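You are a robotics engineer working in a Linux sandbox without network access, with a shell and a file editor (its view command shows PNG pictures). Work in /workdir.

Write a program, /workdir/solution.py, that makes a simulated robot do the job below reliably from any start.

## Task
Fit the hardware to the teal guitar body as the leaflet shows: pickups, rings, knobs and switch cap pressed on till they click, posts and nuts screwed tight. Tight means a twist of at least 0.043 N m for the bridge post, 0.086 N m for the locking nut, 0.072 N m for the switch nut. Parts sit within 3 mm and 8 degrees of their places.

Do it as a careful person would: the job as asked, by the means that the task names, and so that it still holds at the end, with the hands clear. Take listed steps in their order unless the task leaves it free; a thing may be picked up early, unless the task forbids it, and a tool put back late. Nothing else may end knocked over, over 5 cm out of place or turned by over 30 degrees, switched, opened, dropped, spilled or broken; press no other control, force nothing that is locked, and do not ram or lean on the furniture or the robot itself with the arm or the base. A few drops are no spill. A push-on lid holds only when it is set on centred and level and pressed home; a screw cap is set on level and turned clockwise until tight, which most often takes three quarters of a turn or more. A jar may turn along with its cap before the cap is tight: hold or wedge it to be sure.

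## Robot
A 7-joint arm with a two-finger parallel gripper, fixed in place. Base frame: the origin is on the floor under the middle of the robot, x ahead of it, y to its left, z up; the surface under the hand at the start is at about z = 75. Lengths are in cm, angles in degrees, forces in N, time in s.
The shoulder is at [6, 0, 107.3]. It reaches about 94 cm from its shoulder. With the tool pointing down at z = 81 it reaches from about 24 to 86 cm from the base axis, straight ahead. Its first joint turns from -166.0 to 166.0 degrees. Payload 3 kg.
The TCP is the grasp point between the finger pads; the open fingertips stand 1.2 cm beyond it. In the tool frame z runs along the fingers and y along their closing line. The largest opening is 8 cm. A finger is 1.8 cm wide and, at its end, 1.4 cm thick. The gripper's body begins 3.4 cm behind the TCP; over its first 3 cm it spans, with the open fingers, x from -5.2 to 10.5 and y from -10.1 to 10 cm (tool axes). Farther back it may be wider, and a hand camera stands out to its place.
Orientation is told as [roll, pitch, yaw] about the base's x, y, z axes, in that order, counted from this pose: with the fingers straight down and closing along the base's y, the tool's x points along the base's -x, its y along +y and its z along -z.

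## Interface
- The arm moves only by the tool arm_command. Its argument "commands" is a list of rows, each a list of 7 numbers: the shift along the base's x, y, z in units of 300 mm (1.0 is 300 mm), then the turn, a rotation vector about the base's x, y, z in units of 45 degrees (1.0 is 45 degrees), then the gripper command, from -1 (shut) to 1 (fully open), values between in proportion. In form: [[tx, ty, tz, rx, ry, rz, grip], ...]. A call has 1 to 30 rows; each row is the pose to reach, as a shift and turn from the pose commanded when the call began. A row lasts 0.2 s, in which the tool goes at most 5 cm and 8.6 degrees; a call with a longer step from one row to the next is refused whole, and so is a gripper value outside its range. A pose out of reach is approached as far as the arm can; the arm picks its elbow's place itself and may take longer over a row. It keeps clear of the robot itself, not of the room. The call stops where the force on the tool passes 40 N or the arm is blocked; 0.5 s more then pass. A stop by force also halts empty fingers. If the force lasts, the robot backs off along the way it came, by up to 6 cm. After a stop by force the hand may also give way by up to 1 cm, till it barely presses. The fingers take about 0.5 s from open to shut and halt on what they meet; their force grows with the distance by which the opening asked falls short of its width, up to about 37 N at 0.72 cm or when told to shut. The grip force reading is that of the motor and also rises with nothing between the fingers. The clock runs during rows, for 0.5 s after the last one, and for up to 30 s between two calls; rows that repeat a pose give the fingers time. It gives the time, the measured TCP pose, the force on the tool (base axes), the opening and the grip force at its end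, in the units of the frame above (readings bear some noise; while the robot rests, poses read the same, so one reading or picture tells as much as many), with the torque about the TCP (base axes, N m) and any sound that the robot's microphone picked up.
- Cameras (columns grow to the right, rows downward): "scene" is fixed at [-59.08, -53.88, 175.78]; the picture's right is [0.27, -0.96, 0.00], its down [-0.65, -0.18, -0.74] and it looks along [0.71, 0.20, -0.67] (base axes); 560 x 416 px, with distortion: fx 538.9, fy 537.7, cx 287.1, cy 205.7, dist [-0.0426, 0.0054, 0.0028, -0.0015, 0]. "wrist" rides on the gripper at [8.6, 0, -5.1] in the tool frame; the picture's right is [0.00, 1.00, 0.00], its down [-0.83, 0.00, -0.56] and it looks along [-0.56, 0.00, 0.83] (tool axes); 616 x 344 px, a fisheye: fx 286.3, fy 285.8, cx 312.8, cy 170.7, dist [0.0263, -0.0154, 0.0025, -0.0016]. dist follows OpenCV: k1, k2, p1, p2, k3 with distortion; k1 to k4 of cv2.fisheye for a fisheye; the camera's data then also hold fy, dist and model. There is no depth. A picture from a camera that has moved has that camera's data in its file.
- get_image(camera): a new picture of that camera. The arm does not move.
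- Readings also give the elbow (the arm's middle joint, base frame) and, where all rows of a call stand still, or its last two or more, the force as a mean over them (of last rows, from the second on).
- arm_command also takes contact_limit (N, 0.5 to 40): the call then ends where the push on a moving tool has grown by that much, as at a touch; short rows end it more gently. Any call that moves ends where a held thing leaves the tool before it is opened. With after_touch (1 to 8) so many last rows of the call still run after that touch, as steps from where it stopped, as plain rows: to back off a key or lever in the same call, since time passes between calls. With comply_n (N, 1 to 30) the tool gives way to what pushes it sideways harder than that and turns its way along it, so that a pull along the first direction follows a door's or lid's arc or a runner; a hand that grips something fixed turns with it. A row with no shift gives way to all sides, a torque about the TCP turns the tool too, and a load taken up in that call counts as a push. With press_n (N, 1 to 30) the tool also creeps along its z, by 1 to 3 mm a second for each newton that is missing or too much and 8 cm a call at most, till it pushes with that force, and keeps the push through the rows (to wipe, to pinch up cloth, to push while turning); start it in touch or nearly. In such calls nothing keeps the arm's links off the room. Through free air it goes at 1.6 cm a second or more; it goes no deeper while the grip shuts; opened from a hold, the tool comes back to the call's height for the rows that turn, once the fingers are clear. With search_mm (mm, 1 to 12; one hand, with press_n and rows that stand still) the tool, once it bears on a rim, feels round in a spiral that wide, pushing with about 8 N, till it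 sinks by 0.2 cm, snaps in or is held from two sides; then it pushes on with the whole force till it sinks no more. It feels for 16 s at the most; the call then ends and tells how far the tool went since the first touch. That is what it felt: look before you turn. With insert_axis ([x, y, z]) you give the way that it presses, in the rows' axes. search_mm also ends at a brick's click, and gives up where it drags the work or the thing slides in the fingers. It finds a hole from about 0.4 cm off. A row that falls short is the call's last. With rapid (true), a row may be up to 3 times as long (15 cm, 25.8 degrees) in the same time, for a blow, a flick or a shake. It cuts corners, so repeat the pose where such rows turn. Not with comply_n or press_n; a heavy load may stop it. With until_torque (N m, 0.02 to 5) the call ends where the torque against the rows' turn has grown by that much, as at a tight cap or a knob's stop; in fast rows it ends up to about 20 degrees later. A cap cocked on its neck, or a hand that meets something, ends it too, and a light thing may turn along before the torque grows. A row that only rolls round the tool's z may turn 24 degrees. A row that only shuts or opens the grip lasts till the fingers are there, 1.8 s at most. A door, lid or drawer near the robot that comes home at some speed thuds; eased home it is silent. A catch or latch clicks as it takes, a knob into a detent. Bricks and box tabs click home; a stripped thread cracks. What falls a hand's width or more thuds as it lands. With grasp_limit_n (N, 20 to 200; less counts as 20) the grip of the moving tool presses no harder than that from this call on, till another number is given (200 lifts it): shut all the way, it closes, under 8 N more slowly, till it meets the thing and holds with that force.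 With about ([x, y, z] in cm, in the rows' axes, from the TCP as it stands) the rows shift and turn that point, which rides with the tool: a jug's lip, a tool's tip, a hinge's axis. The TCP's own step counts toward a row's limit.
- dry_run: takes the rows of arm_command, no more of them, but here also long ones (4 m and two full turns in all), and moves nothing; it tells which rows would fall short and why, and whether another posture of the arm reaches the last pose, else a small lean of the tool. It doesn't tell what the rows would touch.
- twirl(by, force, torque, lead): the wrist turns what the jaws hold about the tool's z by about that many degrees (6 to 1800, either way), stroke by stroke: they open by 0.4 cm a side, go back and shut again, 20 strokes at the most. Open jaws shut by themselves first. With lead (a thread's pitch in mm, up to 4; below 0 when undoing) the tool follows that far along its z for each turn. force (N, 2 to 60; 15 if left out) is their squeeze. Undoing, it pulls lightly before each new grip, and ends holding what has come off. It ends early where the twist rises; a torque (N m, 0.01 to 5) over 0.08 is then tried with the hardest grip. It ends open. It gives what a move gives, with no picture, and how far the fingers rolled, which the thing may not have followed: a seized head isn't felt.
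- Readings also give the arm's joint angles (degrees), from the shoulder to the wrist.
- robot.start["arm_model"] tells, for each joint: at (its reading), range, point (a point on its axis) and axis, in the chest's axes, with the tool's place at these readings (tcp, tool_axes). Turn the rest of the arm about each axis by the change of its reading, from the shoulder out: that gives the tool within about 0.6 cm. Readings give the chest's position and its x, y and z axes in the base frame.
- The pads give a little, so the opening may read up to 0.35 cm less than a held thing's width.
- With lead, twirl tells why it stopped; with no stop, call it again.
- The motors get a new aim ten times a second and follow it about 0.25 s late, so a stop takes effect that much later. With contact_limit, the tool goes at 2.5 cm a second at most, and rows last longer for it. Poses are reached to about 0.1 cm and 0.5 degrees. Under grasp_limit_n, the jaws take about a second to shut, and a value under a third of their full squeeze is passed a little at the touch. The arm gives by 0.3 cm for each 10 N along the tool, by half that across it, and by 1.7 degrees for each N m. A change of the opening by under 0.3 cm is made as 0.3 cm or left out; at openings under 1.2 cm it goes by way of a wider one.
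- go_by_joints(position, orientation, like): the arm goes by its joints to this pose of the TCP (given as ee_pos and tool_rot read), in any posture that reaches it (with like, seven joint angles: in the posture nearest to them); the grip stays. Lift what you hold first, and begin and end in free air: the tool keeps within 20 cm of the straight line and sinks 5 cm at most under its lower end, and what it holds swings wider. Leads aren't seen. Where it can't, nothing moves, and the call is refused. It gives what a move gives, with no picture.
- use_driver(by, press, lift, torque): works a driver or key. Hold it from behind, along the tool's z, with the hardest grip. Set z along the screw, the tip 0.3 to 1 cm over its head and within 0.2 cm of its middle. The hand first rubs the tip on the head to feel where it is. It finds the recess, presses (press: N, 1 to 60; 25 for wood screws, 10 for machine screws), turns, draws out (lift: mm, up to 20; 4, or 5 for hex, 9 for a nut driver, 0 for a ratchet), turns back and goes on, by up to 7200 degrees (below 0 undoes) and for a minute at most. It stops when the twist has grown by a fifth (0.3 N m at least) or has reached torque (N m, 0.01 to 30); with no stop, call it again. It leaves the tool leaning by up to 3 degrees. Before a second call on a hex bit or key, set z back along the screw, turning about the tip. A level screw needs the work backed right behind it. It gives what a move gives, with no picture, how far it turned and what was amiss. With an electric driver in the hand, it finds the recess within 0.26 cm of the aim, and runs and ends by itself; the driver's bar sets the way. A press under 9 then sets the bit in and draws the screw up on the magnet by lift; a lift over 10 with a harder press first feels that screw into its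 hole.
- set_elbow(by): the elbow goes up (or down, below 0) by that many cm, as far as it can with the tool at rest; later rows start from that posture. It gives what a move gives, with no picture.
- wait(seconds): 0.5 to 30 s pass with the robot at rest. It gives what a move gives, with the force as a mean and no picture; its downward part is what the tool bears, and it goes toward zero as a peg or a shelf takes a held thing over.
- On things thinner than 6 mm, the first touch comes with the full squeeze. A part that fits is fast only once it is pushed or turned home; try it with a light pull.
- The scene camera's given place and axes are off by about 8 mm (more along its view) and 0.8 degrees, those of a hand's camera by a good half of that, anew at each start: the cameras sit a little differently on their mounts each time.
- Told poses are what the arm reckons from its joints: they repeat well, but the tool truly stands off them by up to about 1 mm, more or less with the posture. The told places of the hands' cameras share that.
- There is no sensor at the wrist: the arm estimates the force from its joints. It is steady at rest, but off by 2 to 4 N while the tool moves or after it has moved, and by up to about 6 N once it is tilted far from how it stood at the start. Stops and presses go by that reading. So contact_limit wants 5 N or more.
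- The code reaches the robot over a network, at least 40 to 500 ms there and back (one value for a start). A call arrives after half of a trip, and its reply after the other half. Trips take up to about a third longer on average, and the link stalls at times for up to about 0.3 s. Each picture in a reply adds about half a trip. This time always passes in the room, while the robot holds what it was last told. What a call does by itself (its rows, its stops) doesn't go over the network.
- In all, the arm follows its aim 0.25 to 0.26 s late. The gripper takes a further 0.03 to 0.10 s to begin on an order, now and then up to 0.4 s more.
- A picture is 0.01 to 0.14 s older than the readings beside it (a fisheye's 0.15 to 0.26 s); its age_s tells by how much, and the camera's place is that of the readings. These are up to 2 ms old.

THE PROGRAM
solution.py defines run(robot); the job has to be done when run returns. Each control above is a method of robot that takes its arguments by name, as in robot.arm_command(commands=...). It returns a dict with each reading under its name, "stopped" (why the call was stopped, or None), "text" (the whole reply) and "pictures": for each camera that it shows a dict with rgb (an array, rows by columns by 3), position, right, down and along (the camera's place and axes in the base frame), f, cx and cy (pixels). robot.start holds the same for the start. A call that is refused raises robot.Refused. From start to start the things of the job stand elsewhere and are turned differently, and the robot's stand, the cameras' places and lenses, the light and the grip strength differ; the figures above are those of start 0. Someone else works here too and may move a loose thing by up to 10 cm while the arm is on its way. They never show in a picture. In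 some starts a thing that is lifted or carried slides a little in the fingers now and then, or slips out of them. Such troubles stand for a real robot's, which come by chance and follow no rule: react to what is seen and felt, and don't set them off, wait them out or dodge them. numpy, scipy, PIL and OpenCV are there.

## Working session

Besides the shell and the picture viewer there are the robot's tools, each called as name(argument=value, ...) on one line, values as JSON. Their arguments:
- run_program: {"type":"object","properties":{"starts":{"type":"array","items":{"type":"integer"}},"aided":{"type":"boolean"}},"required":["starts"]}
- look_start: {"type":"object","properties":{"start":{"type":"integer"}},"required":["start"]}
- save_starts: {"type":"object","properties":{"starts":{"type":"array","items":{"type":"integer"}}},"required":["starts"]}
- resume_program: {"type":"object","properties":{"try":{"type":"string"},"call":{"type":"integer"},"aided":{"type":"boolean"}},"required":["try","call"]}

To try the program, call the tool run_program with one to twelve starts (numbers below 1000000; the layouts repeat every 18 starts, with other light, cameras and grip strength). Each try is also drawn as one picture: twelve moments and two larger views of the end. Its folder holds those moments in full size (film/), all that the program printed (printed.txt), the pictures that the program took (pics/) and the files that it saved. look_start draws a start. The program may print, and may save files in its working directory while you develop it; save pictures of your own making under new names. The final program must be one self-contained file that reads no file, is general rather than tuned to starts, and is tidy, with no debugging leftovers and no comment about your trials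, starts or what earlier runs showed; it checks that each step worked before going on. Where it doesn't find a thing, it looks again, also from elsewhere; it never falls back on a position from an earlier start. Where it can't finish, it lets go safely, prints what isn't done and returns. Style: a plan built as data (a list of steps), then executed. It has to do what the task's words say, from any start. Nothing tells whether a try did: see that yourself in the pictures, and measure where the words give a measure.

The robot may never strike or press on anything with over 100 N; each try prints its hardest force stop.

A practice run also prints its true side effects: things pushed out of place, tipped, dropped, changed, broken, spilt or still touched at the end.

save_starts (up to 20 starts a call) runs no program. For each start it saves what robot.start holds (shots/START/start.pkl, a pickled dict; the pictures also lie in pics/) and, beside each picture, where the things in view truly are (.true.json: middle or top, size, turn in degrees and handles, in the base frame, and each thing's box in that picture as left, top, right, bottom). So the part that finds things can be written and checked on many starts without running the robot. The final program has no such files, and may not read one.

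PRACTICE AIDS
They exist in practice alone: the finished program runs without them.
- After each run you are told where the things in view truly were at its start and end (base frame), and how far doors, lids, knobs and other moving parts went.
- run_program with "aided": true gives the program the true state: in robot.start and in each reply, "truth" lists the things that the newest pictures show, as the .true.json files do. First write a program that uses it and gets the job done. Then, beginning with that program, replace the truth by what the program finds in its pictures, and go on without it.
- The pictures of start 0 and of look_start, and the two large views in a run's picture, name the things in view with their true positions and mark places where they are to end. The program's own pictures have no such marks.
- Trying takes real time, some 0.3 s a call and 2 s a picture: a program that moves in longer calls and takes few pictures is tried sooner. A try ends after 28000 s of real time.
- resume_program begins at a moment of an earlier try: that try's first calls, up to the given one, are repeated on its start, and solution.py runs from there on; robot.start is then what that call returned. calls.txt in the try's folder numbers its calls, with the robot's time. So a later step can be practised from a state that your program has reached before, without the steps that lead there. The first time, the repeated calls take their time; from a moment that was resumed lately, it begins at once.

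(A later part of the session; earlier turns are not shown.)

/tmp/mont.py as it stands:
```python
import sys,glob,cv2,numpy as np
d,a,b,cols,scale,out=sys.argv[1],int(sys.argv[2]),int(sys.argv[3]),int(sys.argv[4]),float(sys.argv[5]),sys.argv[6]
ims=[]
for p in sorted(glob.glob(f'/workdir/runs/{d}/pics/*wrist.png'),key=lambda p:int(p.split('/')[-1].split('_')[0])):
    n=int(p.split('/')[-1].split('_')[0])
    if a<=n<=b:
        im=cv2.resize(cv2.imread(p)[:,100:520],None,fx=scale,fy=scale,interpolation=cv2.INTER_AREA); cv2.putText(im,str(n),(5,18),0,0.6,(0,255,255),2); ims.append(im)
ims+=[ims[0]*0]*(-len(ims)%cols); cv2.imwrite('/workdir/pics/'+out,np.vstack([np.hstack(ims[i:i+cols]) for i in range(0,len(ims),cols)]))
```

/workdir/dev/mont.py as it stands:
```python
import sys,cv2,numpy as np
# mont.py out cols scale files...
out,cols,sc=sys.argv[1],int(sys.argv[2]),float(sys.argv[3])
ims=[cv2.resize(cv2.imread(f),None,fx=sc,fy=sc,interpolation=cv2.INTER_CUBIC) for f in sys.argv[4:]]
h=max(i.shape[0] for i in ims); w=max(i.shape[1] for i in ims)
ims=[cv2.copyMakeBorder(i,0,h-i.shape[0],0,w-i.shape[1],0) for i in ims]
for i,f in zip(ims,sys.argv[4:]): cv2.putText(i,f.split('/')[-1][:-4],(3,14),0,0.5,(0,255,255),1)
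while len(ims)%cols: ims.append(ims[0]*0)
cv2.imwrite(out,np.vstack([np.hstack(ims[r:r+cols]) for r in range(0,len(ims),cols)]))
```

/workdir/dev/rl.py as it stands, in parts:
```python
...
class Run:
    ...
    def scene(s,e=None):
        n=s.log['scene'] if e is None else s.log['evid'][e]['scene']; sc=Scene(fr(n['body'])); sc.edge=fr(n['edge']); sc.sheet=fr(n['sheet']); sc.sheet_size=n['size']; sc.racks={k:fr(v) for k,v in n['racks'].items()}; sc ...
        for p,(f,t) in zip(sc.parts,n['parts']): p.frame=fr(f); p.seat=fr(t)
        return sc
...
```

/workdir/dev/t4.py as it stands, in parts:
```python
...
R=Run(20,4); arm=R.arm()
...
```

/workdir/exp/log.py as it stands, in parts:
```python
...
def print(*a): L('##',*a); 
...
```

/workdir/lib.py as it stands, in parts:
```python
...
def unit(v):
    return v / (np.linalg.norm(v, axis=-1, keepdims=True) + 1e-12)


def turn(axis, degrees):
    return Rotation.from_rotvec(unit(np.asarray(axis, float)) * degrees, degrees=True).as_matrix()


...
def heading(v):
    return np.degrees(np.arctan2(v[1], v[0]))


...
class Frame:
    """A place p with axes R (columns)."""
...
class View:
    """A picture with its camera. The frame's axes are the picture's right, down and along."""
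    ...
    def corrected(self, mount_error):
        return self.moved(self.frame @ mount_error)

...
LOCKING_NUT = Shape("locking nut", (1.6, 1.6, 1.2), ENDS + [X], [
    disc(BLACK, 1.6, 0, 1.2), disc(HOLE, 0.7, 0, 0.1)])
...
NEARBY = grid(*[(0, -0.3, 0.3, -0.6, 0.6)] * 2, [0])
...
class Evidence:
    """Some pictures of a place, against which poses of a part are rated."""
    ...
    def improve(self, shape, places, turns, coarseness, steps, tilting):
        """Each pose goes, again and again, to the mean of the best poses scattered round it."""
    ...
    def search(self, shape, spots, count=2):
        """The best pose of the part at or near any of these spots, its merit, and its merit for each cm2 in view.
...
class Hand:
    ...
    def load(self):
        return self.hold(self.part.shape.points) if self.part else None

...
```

View /workdir/pics/m1012.png

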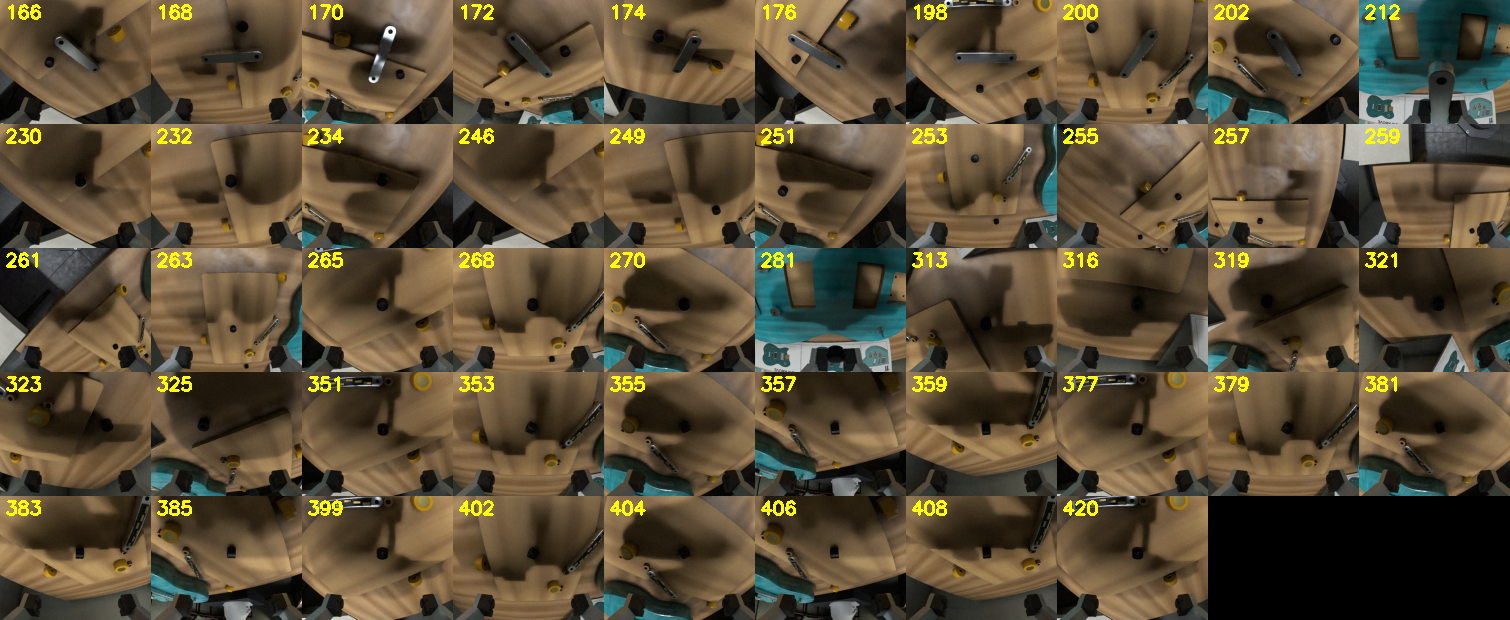

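```bash
cd /workdir; cat > /tmp/mont2.py <<'E'
import sys,glob,cv2,numpy as np
d,a,b,cols,out=sys.argv[1],int(sys.argv[2]),int(sys.argv[3]),int(sys.argv[4]),sys.argv[5]
ims=[]
for p in sorted(glob.glob(f'/workdir/runs/{d}/pics/*wrist.png'),key=lambda p:int(p.split('/')[-1].split('_')[0])):
    n=int(p.split('/')[-1].split('_')[0])
    if a<=n<=b:
        im=cv2.imread(p)[105:205,260:360]; im=(255*(im/255.)**0.6).astype(np.uint8); im=cv2.resize(im,None,fx=2.4,fy=2.4,interpolation=cv2.INTER_CUBIC); cv2.putText(im,str(n),(5,18),0,0.6,(0,255,255),2); ims.append(im)
ims+=[ims[0]*0]*(-len(ims)%cols); cv2.imwrite('/workdir/pics/'+out,np.vstack([np.hstack(ims[i:i+cols]) for i in range(0,len(ims),cols)]))
E
python3 /tmp/mont2.py 030_start1012 351 385 5 m1012.png; ls runs/030_start1012/pics | grep wrist.png | cut -d_ -f1 | sort -n | awk '$1>340 && $1<640' | tr '\n' ' '; cat src/40_shapes.py | sed -n 1,147p
```

```text
351 353 355 357 359 377 379 381 383 385 399 402 404 406 408 420 422 424 426 428 445 447 449 451 453 469 471 474 476 478 494 496 498 500 502 520 522 524 526 528 547 549 551 553 555 579 581 583 595 626 629 631 

# ---------------------------------------------------------------- the shapes of the parts

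AIR, CHROME, CREAM, MIRROR, BLACK, GOLD, ORANGE, INLAY, HOLE, PIP = range(10)


def bar(material, width, length, corner, low, high, x=0.0, y=0.0):
    return material, width, length, corner, low, high, x, y


def disc(material, diameter, low, high, x=0.0, y=0.0):
    return bar(material, diameter, diameter, diameter / 2, low, high, x, y)


def spread_directions(count):
    z = 1 - (2 * np.arange(count) + 1) / count
    angle = np.arange(count) * np.pi * (3 - np.sqrt(5))
    return np.c_[np.sqrt(1 - z * z) * np.cos(angle), np.sqrt(1 - z * z) * np.sin(angle), z]


SIGHT_LINES = spread_directions(200)


class Shape:
    """A part built of upright bars and discs, each overwriting the earlier ones. Its origin is its middle, z is up.

    rests holds the directions of the part that can point up when it lies on a level top.
    """
    VOXEL = 0.05

    def __init__(self, name, size, rests, pieces):
        self.name, self.size, self.rests, self.pieces = name, np.array(size), unit(np.array(rests, float)), pieces
        self.round = size[0] == size[1]
        self.radius = np.linalg.norm(size) / 2
        self.pitch = 0.1 + 0.04 * self.radius

    def material(self, x, y, z):
        found = np.zeros(np.broadcast(x, y, z).shape, np.int8)
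        z = z + self.size[2] / 2
        for material, width, length, corner, low, high, at_x, at_y in self.pieces:
            beyond = np.hypot(np.maximum(np.abs(x - at_x) - width / 2 + corner, 0),
                              np.maximum(np.abs(y - at_y) - length / 2 + corner, 0))
            found[(beyond <= corner + 1e-6) & (z >= low) & (z <= high)] = material
        return found

    def voxels(self):
        """The part as small cubes, and their outer faces: place, normal and material of each."""
        axes = [np.arange(-size / 2 - self.VOXEL / 2, size / 2 + self.VOXEL, self.VOXEL) for size in self.size]
        voxels = self.material(*np.ix_(*axes))
        faces = []
        for axis, sign in itertools.product(range(3), (1, -1)):
            index = np.nonzero((voxels != AIR) & (np.roll(voxels, -sign, axis) == AIR))
            normals = np.tile(sign * np.eye(3)[axis], (len(index[0]), 1))
            places = np.stack([values[i] for values, i in zip(axes, index)], -1) + normals * self.VOXEL / 2
            faces.append(np.c_[places, normals, voxels[index]])
        return voxels, np.vstack(faces)

    def outline(self):
        """For each sight line: spots on the edges of the part and of its marks, then the stretch that each stands for."""
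        faces, count = self.voxels()[1], int(40 + 12 * self.radius)
        marks = faces[np.isin(faces[:, 6], (HOLE, INLAY)) & (faces[:, 5] != 0)]
        outlines = []
        for sight in SIGHT_LINES:
            edges = np.vstack([self.edges(some[:, :3], sight) for some in (faces, marks[marks[:, 5] * sight[2] > 0.4])])
            chosen = edges[np.linspace(0, len(edges), count, endpoint=False).astype(int)]
            outlines.append(np.vstack([chosen[:, :3], chosen[:, 3:] * len(edges) / count]))
        return np.array(outlines, np.float32)

    def edges(self, places, sight):
        """Those of the places that lie on their outline, each with the step to the next."""
        plane = turned_up(sight)[:2]
        columns, rows = np.rint((places @ plane.T + self.radius) / self.VOXEL + 3).astype(int).T
        seen = np.zeros((int(2 * self.radius / self.VOXEL) + 7,) * 2, np.int32)
        seen[rows, columns] = np.arange(len(places)) + 1
        filled = cv2.morphologyEx(np.uint8(seen > 0), cv2.MORPH_CLOSE, np.ones((3, 3), np.uint8))
        edges = [np.zeros((0, 6))]
        for loop in cv2.findContours(filled, cv2.RETR_LIST, cv2.CHAIN_APPROX_NONE)[0]:
            index, steps = seen[loop[:, 0, 1], loop[:, 0, 0]], (np.roll(loop, -3, 0) - np.roll(loop, 3, 0))[:, 0] / 6
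            edges.append(np.c_[places[index - 1], steps @ plane * self.VOXEL][index > 0])
        return np.vstack(edges)

    @functools.cache
    def skin(self, coarseness=1):
        """Spots of the surface: places, normals, the area that each shows along each sight line, and materials."""
        voxels, faces = self.voxels()
        outward = (faces[:, :2] * faces[:, 3:5]).sum(1) >= 0
        keys = np.c_[np.floor(faces[:, :3] / (self.pitch * coarseness) + 1e-3), faces[:, 5:], outward]
        _, group, counts = np.unique(keys, axis=0, return_inverse=True, return_counts=True)
        sums = np.stack([np.bincount(group.ravel(), column) for column in faces.T], -1)
        places, normals = sums[:, :3] / counts[:, None], unit(sums[:, 3:6])
        shown = np.tile(np.linalg.norm(sums[:, 3:6], axis=1) * self.VOXEL ** 2, (len(SIGHT_LINES), 1))
        for step in (0.15, 0.3, 0.5, 0.75, 1.0):
            ahead = places + 0.05 * normals + step * SIGHT_LINES[:, None]
            index = np.clip(np.rint((ahead + self.size / 2) / self.VOXEL + 0.5).astype(int), 0, np.array(voxels.shape) - 1)
            shown *= (voxels[tuple(np.moveaxis(index, -1, 0))] == AIR) | (SIGHT_LINES @ normals.T < 0.1)
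        return (*(a.astype(np.float32) for a in (places, normals, shown)), np.rint(sums[:, 6] / counts).astype(int))

    def nearest_rest(self, ups):
        """For directions of the part that point up: how far each is from the nearest of its rests, and that rest."""
        if self.round:
            ups = np.c_[np.hypot(ups[:, 0], ups[:, 1]), 0 * ups[:, 1], ups[:, 2]]
        alike = ups @ self.rests.T
        return np.degrees(np.arccos(alike.max(1).clip(-1, 1))), self.rests[alike.argmax(1)]

    @property
    def reversible(self):
        """Whether the part is the same upside down."""
        return all(piece[4] == 0 and piece[5] == self.size[2] for piece in self.pieces)

    def upright(self, frame):
        return (abs(frame.up[2]) if self.reversible else frame.up[2]) > np.cos(np.radians(1))

    @property
    def points(self):
        return self.skin()[0]


ENDS, SIDES = [Z, -Z], [X, -X]
POLES = [(x, y) for x in (-0.95, 0.95) for y in np.arange(-2.5, 2.6)]
POST = Shape("bridge post", (1.8, 1.8, 2.0), [Z, turn(Y, 37) @ Z, turn(Y, 125) @ Z], [
    disc(CHROME, 0.5, 0, 0.5), disc(CHROME, 1.8, 0.5, 1.0), disc(CHROME, 0.4, 1.0, 2.0)])
TAILPIECE = Shape("tailpiece", (1.8, 10.0, 1.1), ENDS + SIDES, [
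    bar(CHROME, 1.8, 10, 0.9, 0, 1.05), bar(CHROME, 1.7, 9.9, 0.85, 1.05, 1.1),
    *(disc(HOLE, 0.6, 0, 1.1, 0, y) for y in (-4.1, 4.1))])
LOCKING_NUT = Shape("locking nut", (1.6, 1.6, 1.2), ENDS + [X], [
    disc(BLACK, 1.6, 0, 1.2), disc(HOLE, 0.7, 0, 0.1)])
BRIDGE = Shape("bridge", (1.3, 8.7, 1.3), ENDS + SIDES, [
    bar(CHROME, 1.3, 8.7, 0.65, 0, 0.9), bar(CHROME, 1.2, 8.6, 0.6, 0.9, 1.0), bar(BLACK, 0.85, 6.2, 0, 0.9, 1.0),
    *(disc(HOLE, 0.45, 0.9, 1.0, 0, y) for y in (-3.7, 3.7)),
    *(bar(INLAY, 0.3, 0.85, 0, 1.0, 1.3, 0.2 * (i % 3 - 1), 1.04 * (i - 2.5)) for i in range(6))])
CHROME_PICKUP = Shape("chrome pickup", (3.8, 7.0, 2.2), ENDS + SIDES + [Y, -Y], [
    bar(CHROME, 3.8, 7, 0.3, 0, 2.15), bar(CHROME, 3.7, 6.9, 0.3, 2.15, 2.2),
    *(disc(HOLE, 0.5, 2.1, 2.2, *pole) for pole in POLES)])
BLACK_PICKUP = Shape("black pickup", (3.8, 7.0, 2.2), ENDS + SIDES + [Y, -Y], [
    bar(BLACK, 3.8, 7, 0.3, 0, 1.0), *(bar(BLACK, 1.9, 6.9, 0.95, 1.0, 2.2, x) for x in (-0.95, 0.95)),
    *(disc(PIP, 0.5, 2.1, 2.2, *pole) for pole in POLES)])
RING = Shape("pickup ring", (4.6, 9.0, 0.7), ENDS, [bar(CREAM, 4.6, 9, 0.2, 0, 0.7), bar(AIR, 3.9, 7.1, 0.3, 0, 0.7)])
PLATE = Shape("switch plate", (3.4, 3.4, 0.2), ENDS, [disc(CREAM, 3.4, 0, 0.2), disc(AIR, 1.3, 0, 0.2)])
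SWITCH_NUT = Shape("switch nut", (1.8, 1.8, 0.7), ENDS + [X], [disc(CHROME, 1.8, 0, 0.7), disc(AIR, 1.3, 0, 0.7)])
CAP = Shape("switch cap", (1.1, 1.1, 1.6), [Z, X], [
    *(disc(ORANGE, np.interp(z, (0, 0.7, 1.25, 1.45, 1.55), (0.8, 1.08, 1.1, 0.95, 0.7)), z, z + 0.05)
      for z in np.arange(0, 1.6, 0.05)), disc(HOLE, 0.4, 0, 0.1)])
KNOB = Shape("knob", (2.5, 2.5, 1.4), ENDS + [X], [
    *(disc(GOLD, diameter, 0, high) for diameter, high in ((2.5, 0.6), (2.4, 1.1), (2.3, 1.3), (2.15, 1.4))),
    disc(INLAY, 1.5, 1.3, 1.4), disc(HOLE, 0.62, 0, 0.1)])
```

View /workdir/pics/m1012.png

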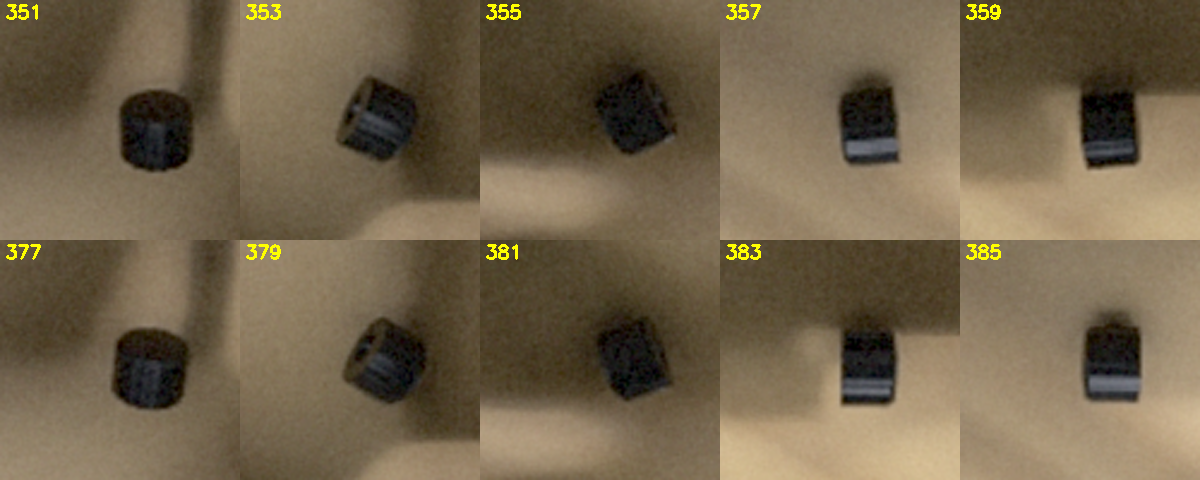

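```bash
cd /workdir; cat src/65_fit.py; cat src/60_scene.py
```

```text
# ---------------------------------------------------------------- finding a part in pictures

EDGE, EDGE_WIDTH = 10, 0.25
NEARBY = grid(*[(0, -0.3, 0.3, -0.6, 0.6)] * 2, [0])
COMPASS = np.array([turn(Z, angle) @ X for angle in range(0, 360, 45)])


def wood_tint(views):
    colours = np.vstack([view.rgb[view.usable > 0][::7] for view in views]).astype(float)
    red, green, blue = colours.T
    wooden = (red > 1.12 * green) & (red < 1.8 * green) & (blue < 0.85 * green) & (blue > 0.3 * green) & (green > 25)
    return np.median(colours[wooden] / green[wooden, None], 0)


def ramp(values, middle, half_width):
    return np.clip((values - middle) / half_width, -1, 1)


def rate_materials(rgb, bare, cell):
    """For each material, how well each pixel fits it rather than the wood or the teal round it: about -1 to 1."""
    def blur(image, reach):
        size = int(reach / cell) | 1
        return cv2.blur(cv2.blur(image, (size, size)), (size, size))

    def round_about(image, weight, default):
        return (blur(image * weight, 2.5) + 0.02 * default) / (blur(weight, 2.5) + 0.02)

    r, g, b = np.moveaxis(cv2.GaussianBlur(rgb, (0, 0), 0.04 / cell), -1, 0)
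    light = (r + g) / 2
    red, blue, shade = (r - g) / (light + 6), (b - light) / (light + 6), np.log(light + 6)
    teal = ramp((r - g) / (light + 1.5), -0.7, -0.25)
    wood = (bare & (np.abs(red) < 0.1) & (blue > -0.45) & (blue < 0.2) & (light > 14)).astype(np.float32)
    red, blue = red - round_about(red, wood, 0.02), blue - round_about(blue, wood, -0.09)
    around = round_about(light, np.maximum(wood, teal > 0), 45)
    lit, brown = light / around, (light - b / 1.5) / (0.4 * around)
    grey = (blue / 0.52 - red / 0.22) / 2
    rough = blur(np.abs(shade - blur(shade, 0.25)), 0.15)
    smooth = np.log(blur(light, 0.15) + 1)
    ring = np.array([np.roll(smooth, np.rint(way[:2] * 0.53 / cell).astype(int), (0, 1)) for way in COMPASS])
    rated = np.zeros((EDGE + 6, *light.shape), np.float32)
    rated[CHROME] = ramp(grey, 0.35, 0.25)
    rated[CREAM] = np.minimum(rated[CHROME], ramp(lit, 0.55, 0.2))
    rated[BLACK] = np.minimum(ramp(np.maximum(brown, 0) + 0.3 * lit, 0.5, -0.35), ramp(lit, 1.0, -0.4))
    rated[ORANGE] = ramp(red, 0.25, 0.12)
    rated[GOLD] = np.minimum(ramp(blue, -0.3, -0.15), 0.5 - rated[ORANGE])
    rated[INLAY] = 0.5 - 0.4 * np.maximum(rated[GOLD], 0)
    for material, standing_out in ((HOLE, ring.min(0) - smooth), (PIP, smooth - ring.max(0))):
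        rated[material] = 0.5 + 2 * ramp(cv2.dilate(standing_out, np.ones((int(0.2 / cell) | 1,) * 2)), 0.08, 0.2)
    rated = np.minimum(rated, 2.5 - 1.75 * (teal + 1))
    rated[MIRROR] = 0.5 * np.maximum(ramp(grey, 0.2, 0.25), ramp(rough, 0.06, 0.04))
    looks = cv2.GaussianBlur(np.dstack([shade, 2 * red, blue]), (0, 0), 0.045 / cell)
    down, right = np.gradient(looks, cell, axis=(0, 1))
    across = np.array([np.linalg.norm(down * np.cos(a) - right * np.sin(a), axis=-1) for a in np.arange(6) * np.pi / 6])
    rated[EDGE:] = 2 * (np.tanh(across / 2.5) - np.tanh(np.roll(across, 3, 0) / 2.5))
    return rated


class Patch:
    """What a picture shows round a place, laid out on a level plane and rated for each material."""

    def __init__(self, view, scene, centre, reach, cell):
        self.eye, self.level, self.cell = view.frame.p.astype(np.float32), float(centre[2]), cell
        self.corner = (centre[:2] - reach).astype(np.float32)
        steps = np.arange(-reach, reach, cell)
        self.rgb, known = from_above(view, Frame(centre), steps, steps)
        self.size = len(steps)
        plain, self.heights = np.zeros(known.shape, np.uint8), np.zeros(known.shape, np.float32)
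        self.draw(plain, scene.edge(rectangle(TABLE, 0, -TABLE[1] / 2 - 0.2, 0)), 1)
        for outline, foot in scene.slabs():
            for z in np.linspace(foot, outline[0, 2], 8):
                self.draw(self.heights, at_height(outline, z), z)
        for outline in BODY_HOLLOWS:
            self.draw(self.heights, scene.body(at_height(outline, 0)), 0)
        for z in np.linspace(-BODY_THICKNESS, 0, 12):
            self.draw(plain, scene.body(at_height(BODY_OUTLINE * 1.01, z)), 0)
        self.draw(plain, scene.body(at_height(BODY_OUTLINE * 0.97, 0)), 1)
        for outline in BODY_HOLLOWS:
            cv2.polylines(plain, [np.stack(self.pixels(scene.body(at_height(outline, 0))), -1)], True, 0, int(0.2 / cell))
        for points in [scene.stand()] + [np.vstack([outline, at_height(outline, foot)]) for outline, foot in scene.pins()]:
            self.hide(plain, points)
        self.known = cv2.erode(np.uint8(known) & plain, np.ones((int(0.25 / cell) | 1,) * 2, np.uint8)) > 0
        rated = rate_materials(self.rgb / scene.tint.astype(np.float32), self.known, cell)
        self.known[[0, -1]] = self.known[:, [0, -1]] = False
        self.rated = np.rint(rated * self.known * 50).astype(np.int8)

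    def pixels(self, points):
        share = (self.eye[2] - self.level) / np.maximum(self.eye[2] - points[..., 2], 1) / self.cell
        return [np.clip((points[..., i] - self.eye[i]) * share + (self.eye[i] - self.corner[i]) / self.cell + 0.5,
                        -1e4, 1e4).astype(np.int32) for i in (0, 1)]

    def index(self, points):
        columns, rows = np.clip(self.pixels(points), 0, self.size - 1)
        return rows * self.size + columns

    def draw(self, image, outline, value):
        cv2.fillPoly(image, [np.stack(self.pixels(outline), -1)], float(value))

    def hide(self, image, points):
        cv2.fillConvexPoly(image, cv2.convexHull(np.stack(self.pixels(points), -1)), 0)

    def forget(self, points):
        """Takes out of the ratings what shows a thing that is known."""
        mask = np.zeros(self.known.shape, np.uint8)
        mask.flat[self.index(points)] = 1
        mask = cv2.dilate(mask, np.ones((int(0.45 / self.cell) | 1,) * 2, np.uint8))
        self.rated[:, mask > 0] = 0
        self.known &= mask == 0


class Evidence:
    """Some pictures of a place, against which poses of a part are rated."""

    def __init__(self, views, scene, centre, reach, cell, *sought):
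        self.patches = [Patch(view, scene, centre, reach, cell) for view in views]
        self.ground, self.relief = scene.ground(), scene.relief(*sought)
        for part in scene.others(*sought):
            self.forget(part)

    def forget(self, part):
        for patch in self.patches:
            patch.forget(part.points)

    def rate(self, shape, places, turns, coarseness):
        """For each pose, the area that looks like the part less the area that does not, and the area in view."""
        spots, normals, shown, materials = shape.skin(coarseness)
        places, turns = places.astype(np.float32), turns.astype(np.float32)
        points = spots @ turns.transpose(0, 2, 1) + places[:, None]
        rising = turns[:, 2] @ normals.T
        shiny = (materials == CHROME) | (materials == CREAM)
        score, area = np.zeros((2, len(places)))
        for patch in self.patches:
            sight = unit(patch.eye - places)
            local = np.einsum("kij,ki->kj", turns, sight)
            facing = np.maximum(local @ normals.T, 0)
            index, line = patch.index(points), (local @ SIGHT_LINES.T).argmax(1)
            weight = facing * shown[line] * (points[..., 2] > patch.heights.take(index) - 0.3)
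            looks = np.where(shiny & (2 * facing * rising - sight[:, 2:] < 0.15), MIRROR, materials)
            rated = patch.rated.take(looks * patch.size ** 2 + index)
            score += (weight * (rated if coarseness < 3 else np.maximum(rated, 0))).sum(1) / 50
            area += (weight * patch.known.take(index)).sum(1)
            if coarseness < 3:
                score += self.rate_outline(patch, shape.outline[line] @ turns.transpose(0, 2, 1), places, sight)
        return score, area

    @staticmethod
    def rate_outline(patch, outline, places, sight):
        spots, stretches = np.split(outline, 2, 1)
        points = spots + places[:, None]
        along = stretches[..., :2] - stretches[..., 2:] * (sight[:, :2] / sight[:, 2:])[:, None]
        way = np.rint(np.arctan2(along[..., 1], along[..., 0]) * 6 / np.pi).astype(np.int32) % 6
        index = patch.index(points)
        weight = np.hypot(along[..., 0], along[..., 1]) * sight[:, 2:] * (points[..., 2] > patch.heights.take(index) - 0.3)
        return EDGE_WIDTH * (weight * patch.rated.take((EDGE + way) * patch.size ** 2 + index)).sum(1) / 50

    def merit(self, shape, places, turns, coarseness):
        """The rating of each pose, less a charge for reaching into the ground or for a half that nothing bears."""
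        score, area = self.rate(shape, places, turns, coarseness)
        spots = shape.skin(2)[0] @ turns.transpose(0, 2, 1)
        points = spots + places[:, None]
        sunk = np.maximum(-self.ground.gap(points, -0.2) - 0.08, 0)
        gaps = points[..., 2] - self.relief.height(points, 0.2)
        afloat = np.max([np.where(spots @ way > -0.05, gaps, 9).min(1) for way in COMPASS], 0)
        upright = turns[:, 2, 2] > 0.7
        return score + area * (0.02 * upright - sunk - 0.5 * np.maximum(afloat - 0.1, 0))

    def improve(self, shape, places, turns, coarseness, steps, tilting):
        """Each pose goes, again and again, to the mean of the best poses scattered round it."""
        chance = np.random.default_rng(0)
        levers = np.array([np.hypot(*np.delete(shape.size, axis)) / 2.5 for axis in range(3)])
        count = len(places)

        def changed(turns, changes):
            small = changes / levers if tilting else changes[..., :1] * turns[..., 2, :] / levers[2]
            return turns @ Rotation.from_rotvec(small.reshape(-1, 3)).as_matrix().reshape(*small.shape, 3)

        for step in steps:
            changes = chance.normal(size=(count, 20 if tilting else 12, 6)) * step
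            changes = np.concatenate([changes, -changes], 1)
            merits = self.merit(shape, (places[:, None] + changes[..., :3]).reshape(-1, 3),
                                changed(turns[:, None], changes[..., 3:]).reshape(-1, 3, 3), coarseness)
            best = np.argsort(-merits.reshape(count, -1))[:, :7]
            change = np.einsum("k,nkc->nc", np.arange(7, 0, -1) / 28, changes[np.arange(count)[:, None], best])
            places, turns = places + change[:, :3], changed(turns, change[:, 3:])
        merits = self.merit(shape, places, turns, coarseness)
        order = np.argsort(-merits)
        return places[order], turns[order], merits[order]

    def seeds(self, shape, spots, up, count):
        """The likeliest poses, none of them alike, of the part at these spots with this direction of it on top."""
        yaws = np.arange(0, 180, 10) if not shape.round else [0] if abs(up[2]) > 0.99 else np.arange(0, 360, 45)
        turns = np.array([turn(Z, yaw) @ turned_up(up) for yaw in yaws])
        places, turns = np.repeat(spots, len(turns), 0), np.tile(turns, (len(spots), 1, 1))
        scores = np.zeros(len(places))
        for i in range(0, len(places), 1000):
            some = slice(i, i + 1000)
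            points = shape.skin(3)[0] @ turns[some].transpose(0, 2, 1)
            places[some, 2] = self.ground.height(places[some], 0.2) - points[..., 2].min(1)
            places[some, 2] -= np.minimum(self.ground.gap(points + places[some, None], -0.2), 0) / 2
            scores[some] = self.rate(shape, places[some], turns[some], 3)[0]
        chosen = []
        while len(chosen) < count and scores.max() > -1e9:
            chosen.append(scores.argmax())
            alike = np.abs(turns - turns[chosen[-1]]).max((1, 2)) < 0.8
            scores[alike & (np.linalg.norm(places - places[chosen[-1]], axis=1) < 0.5 + 0.3 * shape.radius)] = -1e9
        return places[chosen], turns[chosen]

    def search(self, shape, spots, count=2):
        """The best pose of the part at or near any of these spots, its merit, and its merit for each cm2 in view.

        A pose that leans on something has to fit clearly better than one of the part's own rests.
        """
        leaning = [turn(Y, 45), turn(Y, 135)] if shape.round else [turn(axis, 20) for axis in (X, -X, Y, -Y)]
        step_near = np.ptp(self.ground.height(spots[0] + shape.radius * COMPASS, 0.2)) > 0.3
        ups = [*shape.rests, *(lean @ Z for lean in leaning if step_near)]
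        seeds = [self.seeds(shape, spots, up, count) for up in ups]
        found = []
        for tilting, some in ((False, seeds[:len(shape.rests)]), (True, seeds)):
            places, turns, _ = self.improve(shape, *map(np.concatenate, zip(*some)), 2, np.geomspace(0.35, 0.08, 10), tilting)
            places, turns = np.r_[places[:3], places[:1]], np.r_[turns[:3], turns[:1] @ turn(Y, 180)]
            places, turns, merits = self.improve(shape, places, turns, 1, np.geomspace(0.12, 0.02, 10), tilting)
            frame = Frame(places[0], turns[0])
            area = self.rate(shape, places[:1], turns[:1], 1)[1][0] + np.prod(shape.size[:2])
            doubt = 0 if not tilting else 0.04 if self.propped(shape, frame) else 0.25
            found.append((merits[0] - area * doubt, frame, merits[0], merits[0] / area))
        return max(found, key=lambda entry: entry[0])[1:]

    def propped(self, shape, frame):
        """Whether the part leans, and has something to lean on."""
        return shape.nearest_rest(frame.R[2:])[0][0] > 7 and np.ptp(self.relief.height(frame(shape.points), 0.2)) > 0.3

    def scan(self, shape, spots):
        """Like search, among many spots. It goes on to less likely places as long as there is no good find."""
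        places, turns = self.seeds(shape, spots, Z, 30)
        scores = self.rate(shape, places, turns, 3)[0]
        tried, best = [], (None, -np.inf, 0)
        for place, score in zip(places, scores):
            if len(tried) == 8 or (best[2] > 0.5 and (len(tried) > 2 or score < 0.5 * scores[0])):
                break
            if all(np.linalg.norm(place - other) > shape.radius for other in tried):
                tried.append(place)
                best = max(best, self.search(shape, place + NEARBY * max(1, shape.radius / 3), 1), key=lambda find: find[1])
        return best


# ---------------------------------------------------------------- what is known of the table

class Part:
    """A part and its frame, which is None while it is held or lost.

    A fitted part has a seat: its frame on the body. laid_along is where its top pointed when the hand set it down.
    """

    def __init__(self, shape, side, frame=None):
        self.shape, self.side, self.frame = shape, side, frame
        self.seat = self.last_seen = self.laid_along = None

    @property
    def points(self):
        return self.frame(self.shape.points)

    def lose(self, near):
        self.frame, self.last_seen, self.laid_along = None, near, None


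def at_height(points, z):
    return np.c_[points[:, :2], np.full(len(points), z)]


def circle(x, y, radius, z):
    angles = np.arange(12) * np.pi / 6
    return at_height(np.c_[x + radius * np.cos(angles), y + radius * np.sin(angles)], z)


def rectangle(size, x, y, z):
    return at_height(CORNERS * size[:2] + (x, y), z)


BUSHINGS = [(-3.8, -3.7), (-3.8, 3.7)]
STUDS = [(-8.6, -4.1), (-8.6, 4.1)]
POTS = [(-5.0, 9.8), (-10.2, 10.4), (-14.8, 7.6)]
SWITCH = (15.0, -8.4)
BODY_PINS = [(*place, radius, height) for places, radius, height in (
    (BUSHINGS, 0.6, 0.55), (STUDS, 0.7, 0.33), (STUDS, 0.3, 2.2), (POTS, 0.65, 0.2), (POTS, 0.3, 1.15),
    ([SWITCH], 0.6, 0.85), ([SWITCH], 0.2, 2.3)) for place in places]
BODY_HOLLOWS = [rectangle(CAVITY, x, 0, -1.0) for x in (BRIDGE_CAVITY, NECK_CAVITY)] + [rectangle((5.3, 5.7), 17.35, 0, -1.6)]
TAIL, NECK = -1, 1
RACK_PINS = {TAIL: [(4.7, -9.2, 0.5, 0.9), (4.7, -4.6, 0.5, 0.9)], NECK: [(4.5, 8.55, 0.5, 1.6), (-5.1, 8.55, 0.2, 1.0)]}
PEDESTAL = (4.5, 8.55, 1.1, 1.0)
TABLE = np.array([108.0, 48.0])
STOCK = ([(shape, TAIL) for shape in (KNOB, KNOB, KNOB, TAILPIECE, BRIDGE, LOCKING_NUT, LOCKING_NUT, POST, POST)] +
         [(shape, NECK) for shape in (CAP, BLACK_PICKUP, CHROME_PICKUP, RING, RING, PLATE, SWITCH_NUT)])


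class Scene:
    def __init__(self, body):
        self.body, self.racks, self.tint = body, {}, np.ones(3)
        self.parts = [Part(shape, side) for shape, side in STOCK]
        self.guess_bench()

    def guess_bench(self):
        """Until the leaflet is found, a wider and nearer one stands in for it."""
        self.edge = self.body @ Frame((0, 19.5, -BODY_THICKNESS))
        self.sheet = self.body @ Frame((2, -16, -BODY_THICKNESS), turn(Z, 180) @ turn(X, 90 - LEAFLET_LEAN))
        self.sheet_size = LEAFLET + (16, 0)

    @property
    def table(self):
        return self.body.p[2] - BODY_THICKNESS

    def move_body(self, body):
        self.body = body
        for part in self.parts:
            if part.seat:
                part.frame = body @ part.seat

    def others(self, *parts):
        return [part for part in self.parts if part.frame and part not in parts]

    def blocks(self):
        """What stands at each cavity."""
        return {x: [CAVITY] + [(*part.shape.size[:2], part.seat.p[2] + part.shape.size[2] / 2) for part in self.parts
                               if part.seat and part.seat.p[0] == x] for x in (BRIDGE_CAVITY, NECK_CAVITY)}

    def slabs(self):
        """The outlines of the tops that things can lie on, lowest first, each with the height that it stands on."""
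        slabs = [(rack(rectangle(RACK, 0, 0, 0)), self.table) for rack in self.racks.values()]
        slabs += [(rack(circle(*PEDESTAL)), rack.p[2]) for side, rack in self.racks.items() if side == NECK]
        return slabs + [(self.body(at_height(BODY_OUTLINE, 0)), self.table)]

    def pins(self):
        pins = [(rack(circle(*pin)), rack.p[2]) for side, rack in self.racks.items() for pin in RACK_PINS[side]]
        return pins + [(self.body(circle(*pin)), self.body.p[2]) for pin in BODY_PINS]

    def stand(self):
        """The corners of the lower part of the leaflet and of what props it."""
        sheet = self.sheet(rectangle((self.sheet_size[0] + 1.6, 10.6), 0, 5, 0.3))
        return np.vstack([sheet, at_height(self.sheet(rectangle(self.sheet_size + 1.6, 0, 15.5, 0)), self.table)])

    def on_table(self, points, margin):
        return (np.abs(self.edge.local(points)[..., :2] + (0, TABLE[1] / 2)) < TABLE / 2 - margin).all(-1)

    def on_body(self, points):
        return self.ground().height(points, 0.4) > self.table + 2.4

    def ground(self):
        """The table, the racks and the body."""
        return self.built(self.edge, self.body, *self.racks.values())

    def relief(self, *without):
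        """All that the hand must keep clear of."""
        parts = tuple((part.shape, part.frame) for part in self.others(*without))
        return self.built(self.edge, self.body, *self.racks.values(), sheet=self.sheet, parts=parts)

    @functools.lru_cache(3)
    def built(self, *frames, sheet=None, parts=()):
        """The frames tell one state of the scene from another."""
        relief = Relief(self.edge, self.table)
        for outline, _ in self.slabs():
            relief.add_prism(outline)
        for outline in BODY_HOLLOWS:
            relief.add_hollow(self.body(outline))
        if sheet:
            for outline, _ in self.pins():
                relief.add_prism(outline)
            for y in np.arange(0, self.sheet_size[1], 0.5):
                relief.add_prism(sheet(rectangle((self.sheet_size[0] + 0.6, 1.4), 0, y + 0.5, 0)))
            relief.add_prism(self.edge(rectangle((150, 30), 0, -TABLE[1] - 17.5, 100)))
        for shape, frame in parts:
            relief.add_points(frame(shape.points))
        return relief
```

```bash
cd /workdir; cat runs/030_start1012/pics/351_wrist.json | head -40 | tr -d '\n ' ; echo; cat src/20_camera.py | sed -n 1,62p
```

```text
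{"position":[58.06,-19.98,90.01],"right":[0.8786,-0.4775,0.0001],"down":[-0.3954,-0.7275,0.5607],"along":[-0.2676,-0.4927,-0.828],"f":286.3,"cx":312.8,"cy":170.7,"fy":285.8,"dist":[0.0263,-0.0154,0.0025,-0.0016],"model":"fisheye","age_s":0.227}


# ---------------------------------------------------------------- cameras

class View:
    """A picture with its camera. The frame's axes are the picture's right, down and along."""

    def __init__(self, data):
        u, _, v = np.linalg.svd(np.array([data["right"], data["down"], data["along"]], float).T)
        self.frame = Frame(data["position"], u @ v)
        self.focal = np.array([data["f"], data.get("fy", data["f"])])
        self.centre = np.array([data["cx"], data["cy"]])
        self.dist = np.array(data.get("dist", np.zeros(5)), float)
        self.fisheye = data.get("model") == "fisheye"
        self.rgb = data["rgb"]
        self.usable = np.ones(self.rgb.shape[:2], np.float32)

    def moved(self, frame):
        view = copy.copy(self)
        view.frame = frame
        return view

    def corrected(self, mount_error):
        return self.moved(self.frame @ mount_error)

    def project(self, points):
        q, k = self.frame.local(points), self.dist
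        if self.fisheye:
            r = np.hypot(q[..., 0], q[..., 1]) + 1e-12
            t = np.minimum(np.arctan2(r, q[..., 2]), 1.6)
            s = t * t
            scale = t * (1 + s * (k[0] + s * (k[1] + s * (k[2] + s * k[3])))) / r
            return q[..., :2] * scale[..., None] * self.focal + self.centre
        x, y = q[..., 0] / q[..., 2], q[..., 1] / q[..., 2]
        s = x * x + y * y
        gain = 1 + s * (k[0] + s * (k[1] + s * k[4]))
        bent = [x * gain + 2 * k[2] * x * y + k[3] * (s + 2 * x * x),
                y * gain + 2 * k[3] * x * y + k[2] * (s + 2 * y * y)]
        return np.stack(bent, -1) * self.focal + self.centre


def sample(image, pixels):
    """The image's values at these pixels, zero outside it."""
    flat = np.asarray(pixels, np.float32).reshape(-1, 2)
    padded = np.pad(flat, ((0, -len(flat) % 1024), (0, 0))).reshape(-1, 1024, 2)
    values = cv2.remap(image, padded, None, cv2.INTER_LINEAR)
    return values.reshape(-1, *image.shape[2:])[:len(flat)].reshape(*pixels.shape[:-1], *image.shape[2:])


def unblocked(view, tool, opening, load=None):
    """The part of a picture of the hand's camera that shows neither the fingers, their load nor the lens's dark rim."""
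    height, width = view.usable.shape
    columns, rows = np.meshgrid(np.arange(width), np.arange(height))
    mask = (np.hypot(columns - view.centre[0], rows - view.centre[1]) < 1.03 * view.focal[0]).astype(np.float32)
    for side in (1, -1):
        for low, high, thick in ((-1.0, 1.2, 1.6), (-3.6, -0.8, 3.0)):
            corners = tool(grid((-1.2, 1.2), side * (opening / 2 + np.array([-0.2, thick])), (low, high)))
            cv2.fillConvexPoly(mask, cv2.convexHull(view.project(corners).astype(np.int32)), 0)
    if load is not None:
        corners = tool(load[::5, None] + grid(*[(-0.3, 0.3)] * 3)).reshape(-1, 3)
        cv2.fillConvexPoly(mask, cv2.convexHull(view.project(corners).astype(np.int32)), 0)
    return mask
```

```bash
cd /workdir; cat > dev/nut1012.py <<'E'
from rl import *
r=Run(31,1012); sc=r.scene(5)
for p in sc.parts: p.frame=p.seat=None
mount=Frame(*r.log['shots'][-1]['mount'])
def view(n):
    d=json.load(open(f'/workdir/runs/030_start1012/pics/{n:03d}_wrist.json')); v=View(dict(d,rgb=cv2.imread(f'/workdir/runs/030_start1012/pics/{n:03d}_wrist.png')[...,::-1].copy())); return v.corrected(mount)
groups=[(351,353,355,357,359),(377,379,381,383,385),(399,402,404,406,408),(420,422,424,426,428),(445,447,449,451,453),(469,471,474,476,478),(494,496,498,500,502),(520,522,524,526,528)]
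for g in groups:
    V=[view(n) for n in g]
    # centre from rays
    A=np.zeros((3,3));b=np.zeros(3)
    for v in V:
        im=cv2.GaussianBlur(v.rgb.mean(2),(0,0),5); sub=im[130:185,285:340]; y,x=np.unravel_index(sub.argmin(),sub.shape); px=np.array([x+285,y+130])
        d=unit(v.frame.R@np.r_[(px-v.centre)/v.focal,1]); M=np.eye(3)-np.outer(d,d); A+=M; b+=M@v.frame.p
    c=np.linalg.solve(A,b)
    for k in (3,5):
        ev=Evidence(V[:k],sc,c,LOCKING_NUT.radius+4,0.05)
        f,m,q=ev.search(LOCKING_NUT,c+NEARBY)
        print(g[0],k,c,f.p,'up',f.up,'head %.0f'%heading(f.up),'m %.2f q %.2f'%(m,q), 'view az',[round(heading(v.frame.p-c)) for v in V[:k]])
    # merit over heading
    hs=np.arange(0,360,15); T=np.array([turn(Z,h)@turn(Y,90) for h in hs])
    P,T2,M=zip(*[ev.improve(LOCKING_NUT,f.p[None],t[None],1,np.geomspace(0.05,0.02,4),False) for t in T])
    print('   ',' '.join('%d:%.1f'%(heading(t[0][:,2]),m[0]) for t,m in zip(T2,M)))
E
cd dev; OMP_NUM_THREADS=1 python3 nut1012.py
```

```text
351 3 [ 54.64 -26.68  76.57] [ 54.65 -26.76  76.87] up [ 0.82 -0.57  0.  ] head -34 m 6.61 q 0.66 view az [65, -177, -55]
351 5 [ 54.64 -26.68  76.57] [ 54.63 -26.82  76.82] up [ 0.83 -0.56  0.  ] head -34 m 9.35 q 0.60 view az [65, -177, -55, -35, 146]
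    -10:8.1 8:6.8 40:8.3 55:11.9 60:12.4 63:11.8 78:8.5 109:6.8 127:8.0 140:9.2 146:8.7 159:8.1 172:7.3 -171:6.6 -139:8.0 -124:12.0 -118:12.4 -115:12.1 -101:7.9 -80:6.2 -50:7.4 -36:9.1 -32:9.0 -14:8.8
377 3 [ 54.56 -26.77  76.56] [ 54.57 -26.84  76.85] up [ 0.77 -0.63  0.  ] head -39 m 5.90 q 0.58 view az [64, -176, -56]
377 5 [ 54.56 -26.77  76.56] [ 54.49 -26.99  76.71] up [0. 0. 1.] head 14 m 8.46 q 0.52 view az [64, -176, -56, 149, -32]
    -6:6.5 15:6.1 38:8.0 53:11.2 58:11.9 66:10.3 84:6.4 109:6.2 125:7.4 139:7.9 149:7.8 160:7.3 174:6.3 -163:6.0 -141:7.9 -128:10.8 -121:11.6 -113:10.6 -95:6.7 -72:6.3 -55:7.3 -39:7.7 -32:7.7 -15:7.5
399 3 [ 54.54 -26.86  76.54] [ 54.48 -26.98  76.83] up [ 0.81 -0.58  0.  ] head -35 m 5.91 q 0.59 view az [64, -175, -57]
399 5 [ 54.54 -26.86  76.54] [ 54.41 -27.01  76.71] up [0. 0. 1.] head 14 m 8.80 q 0.54 view az [64, -175, -57, -34, 147]
    -6:6.8 16:5.7 39:7.7 52:11.0 58:11.7 67:10.5 82:7.1 104:5.9 127:7.0 138:8.2 147:8.4 161:7.9 175:6.7 -168:6.1 -141:7.2 -127:10.9 -121:11.6 -113:10.8 -96:7.0 -77:6.1 -51:7.6 -39:8.4 -33:8.5 -16:8.0
420 3 [ 54.47 -26.91  76.49] [ 54.4  -27.05  76.82] up [-0.77  0.63  0.  ] head 141 m 6.66 q 0.66 view az [65, -176, -57]
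420 5 [ 54.47 -26.91  76.49] [ 54.38 -27.09  76.73] up [0. 0. 1.] head 14 m 8.74 q 0.53 view az [65, -176, -57, 148, -33]
    -7:7.4 12:6.3 39:8.0 53:11.7 59:12.2 66:11.2 81:7.5 102:6.4 128:7.7 140:8.8 147:8.3 160:8.1 171:7.1 -169:6.2 -140:7.8 -126:11.7 -120:12.4 -113:11.3 -97:7.5 -71:6.6 -51:7.6 -38:8.4 -31:8.5 -15:8.6
445 3 [ 54.34 -27.01  76.51] [ 54.33 -27.19  76.81] up [-0.72  0.69  0.  ] head 136 m 6.39 q 0.63 view az [64, -176, -57]
445 5 [ 54.34 -27.01  76.51] [ 54.28 -27.2   76.82] up [-0.74  0.67  0.  ] head 138 m 8.76 q 0.55 view az [64, -176, -57, -36, 146]
    -9:6.5 23:6.6 40:8.7 54:12.0 57:12.2 63:11.0 79:7.2 110:6.9 127:8.1 137:8.8 144:8.5 156:7.8 170:6.3 -161:6.0 -139:8.3 -126:11.9 -124:11.9 -116:11.1 -100:7.2 -66:6.7 -52:7.9 -38:8.4 -31:8.3 -16:7.7
469 3 [ 54.24 -27.17  76.52] [ 54.19 -27.26  76.86] up [0.6 0.8 0. ] head 53 m 6.80 q 0.67 view az [64, -176, -56]
469 5 [ 54.24 -27.17  76.52] [ 54.15 -27.32  76.81] up [ 0.8 -0.6  0. ] head -37 m 8.38 q 0.53 view az [64, -176, -56, -37, 145]
    -9:6.1 23:6.4 40:8.9 54:11.7 55:11.8 63:10.2 78:7.0 109:6.2 126:7.0 137:7.6 147:7.3 156:7.4 174:5.9 -158:6.1 -140:8.3 -127:11.4 -125:11.6 -116:10.3 -98:6.2 -66:6.6 -52:7.6 -41:7.9 -34:7.8 -22:7.2
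494 3 [ 54.72 -26.54  75.49] [ 54.08 -27.35  76.82] up [-0.56 -0.83  0.  ] head -124 m 7.18 q 0.71 view az [65, -172, -64]
494 5 [ 54.72 -26.54  75.49] [ 54.09 -27.34  76.84] up [-0.56 -0.83  0.  ] head -124 m 12.32 q 0.78 view az [65, -172, -64, 57, -125]
    -11:9.4 13:7.7 39:10.1 53:12.0 54:11.9 63:10.9 81:7.9 115:8.9 130:10.5 135:10.8 151:9.6 160:10.1 170:9.6 -161:8.0 -138:10.3 -125:12.4 -124:12.4 -116:11.3 -92:7.9 -64:9.2 -50:10.8 -45:10.8 -37:10.5 -16:10.1
520 3 [ 54.5  -26.78  75.31] [ 53.93 -27.51  76.81] up [-0.62 -0.78  0.  ] head -129 m 6.96 q 0.69 view az [65, -172, -62]
520 5 [ 54.5  -26.78  75.31] [ 53.97 -27.53  76.83] up [0.62 0.79 0.  ] head 52 m 12.26 q 0.78 view az [65, -172, -62, 54, -126]
    -10:9.4 23:8.4 40:10.8 51:12.2 54:12.2 63:11.2 83:7.7 113:9.1 129:10.5 131:10.6 156:10.0 159:10.0 169:9.4 -155:8.6 -138:10.5 -127:12.0 -126:12.0 -115:10.8 -83:7.3 -63:9.5 -49:11.1 -50:11.1 -27:10.3 -17:10.4
```

```bash
cd /workdir; grep "##" runs/031_start1018/log.txt | grep trouble;  grep "##" runs/031_start1012/log.txt | grep trouble; grep -n twirl runs/030_start1018/calls.txt | paste - - - - - - | cut -c1-200;  python3 /tmp/mont.py 030_start1018 330 600 10 0.36 m1018.png
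```

```text
  1442 ##   trouble: stopped in row 8: the held thing left the tool; the commanded pose is now the measured one
   893 ##   trouble: the locking nut was not between the fingers as expected
   940 ##   trouble: the locking nut was not between the fingers as expected
   970 ##   trouble: the locking nut was not between the fingers as expected
85:85 182.3 s twirl	87:87 210.7 s twirl	88:88 238.4 s twirl	89:89 265.5 s twirl	90:90 276.9 s twirl	130:130 370.0 s twirl
132:132 397.9 s twirl	134:134 426.3 s twirl	137:137 454.8 s twirl	138:138 466.3 s twirl	278:278 757.1 s twirl	280:280 785.5 s twirl
282:282 814.0 s twirl	283:283 840.7 s twirl	284:284 867.8 s twirl	285:285 894.6 s twirl	287:287 907.0 s twirl	320:320 988.7 s twirl
322:322 1016.9 s twirl	324:324 1044.8 s twirl	326:326 1072.5 s twirl	327:327 1100.5 s twirl	328:328 1129.3 s twirl	329:329 1141.0 s twirl
653:653 1749.0 s twirl	654:654 1775.9 s twirl	655:655 1803.0 s twirl	656:656 1830.0 s twirl	658:658 1858.1 s twirl	659:659 1891.7 s twirl
```

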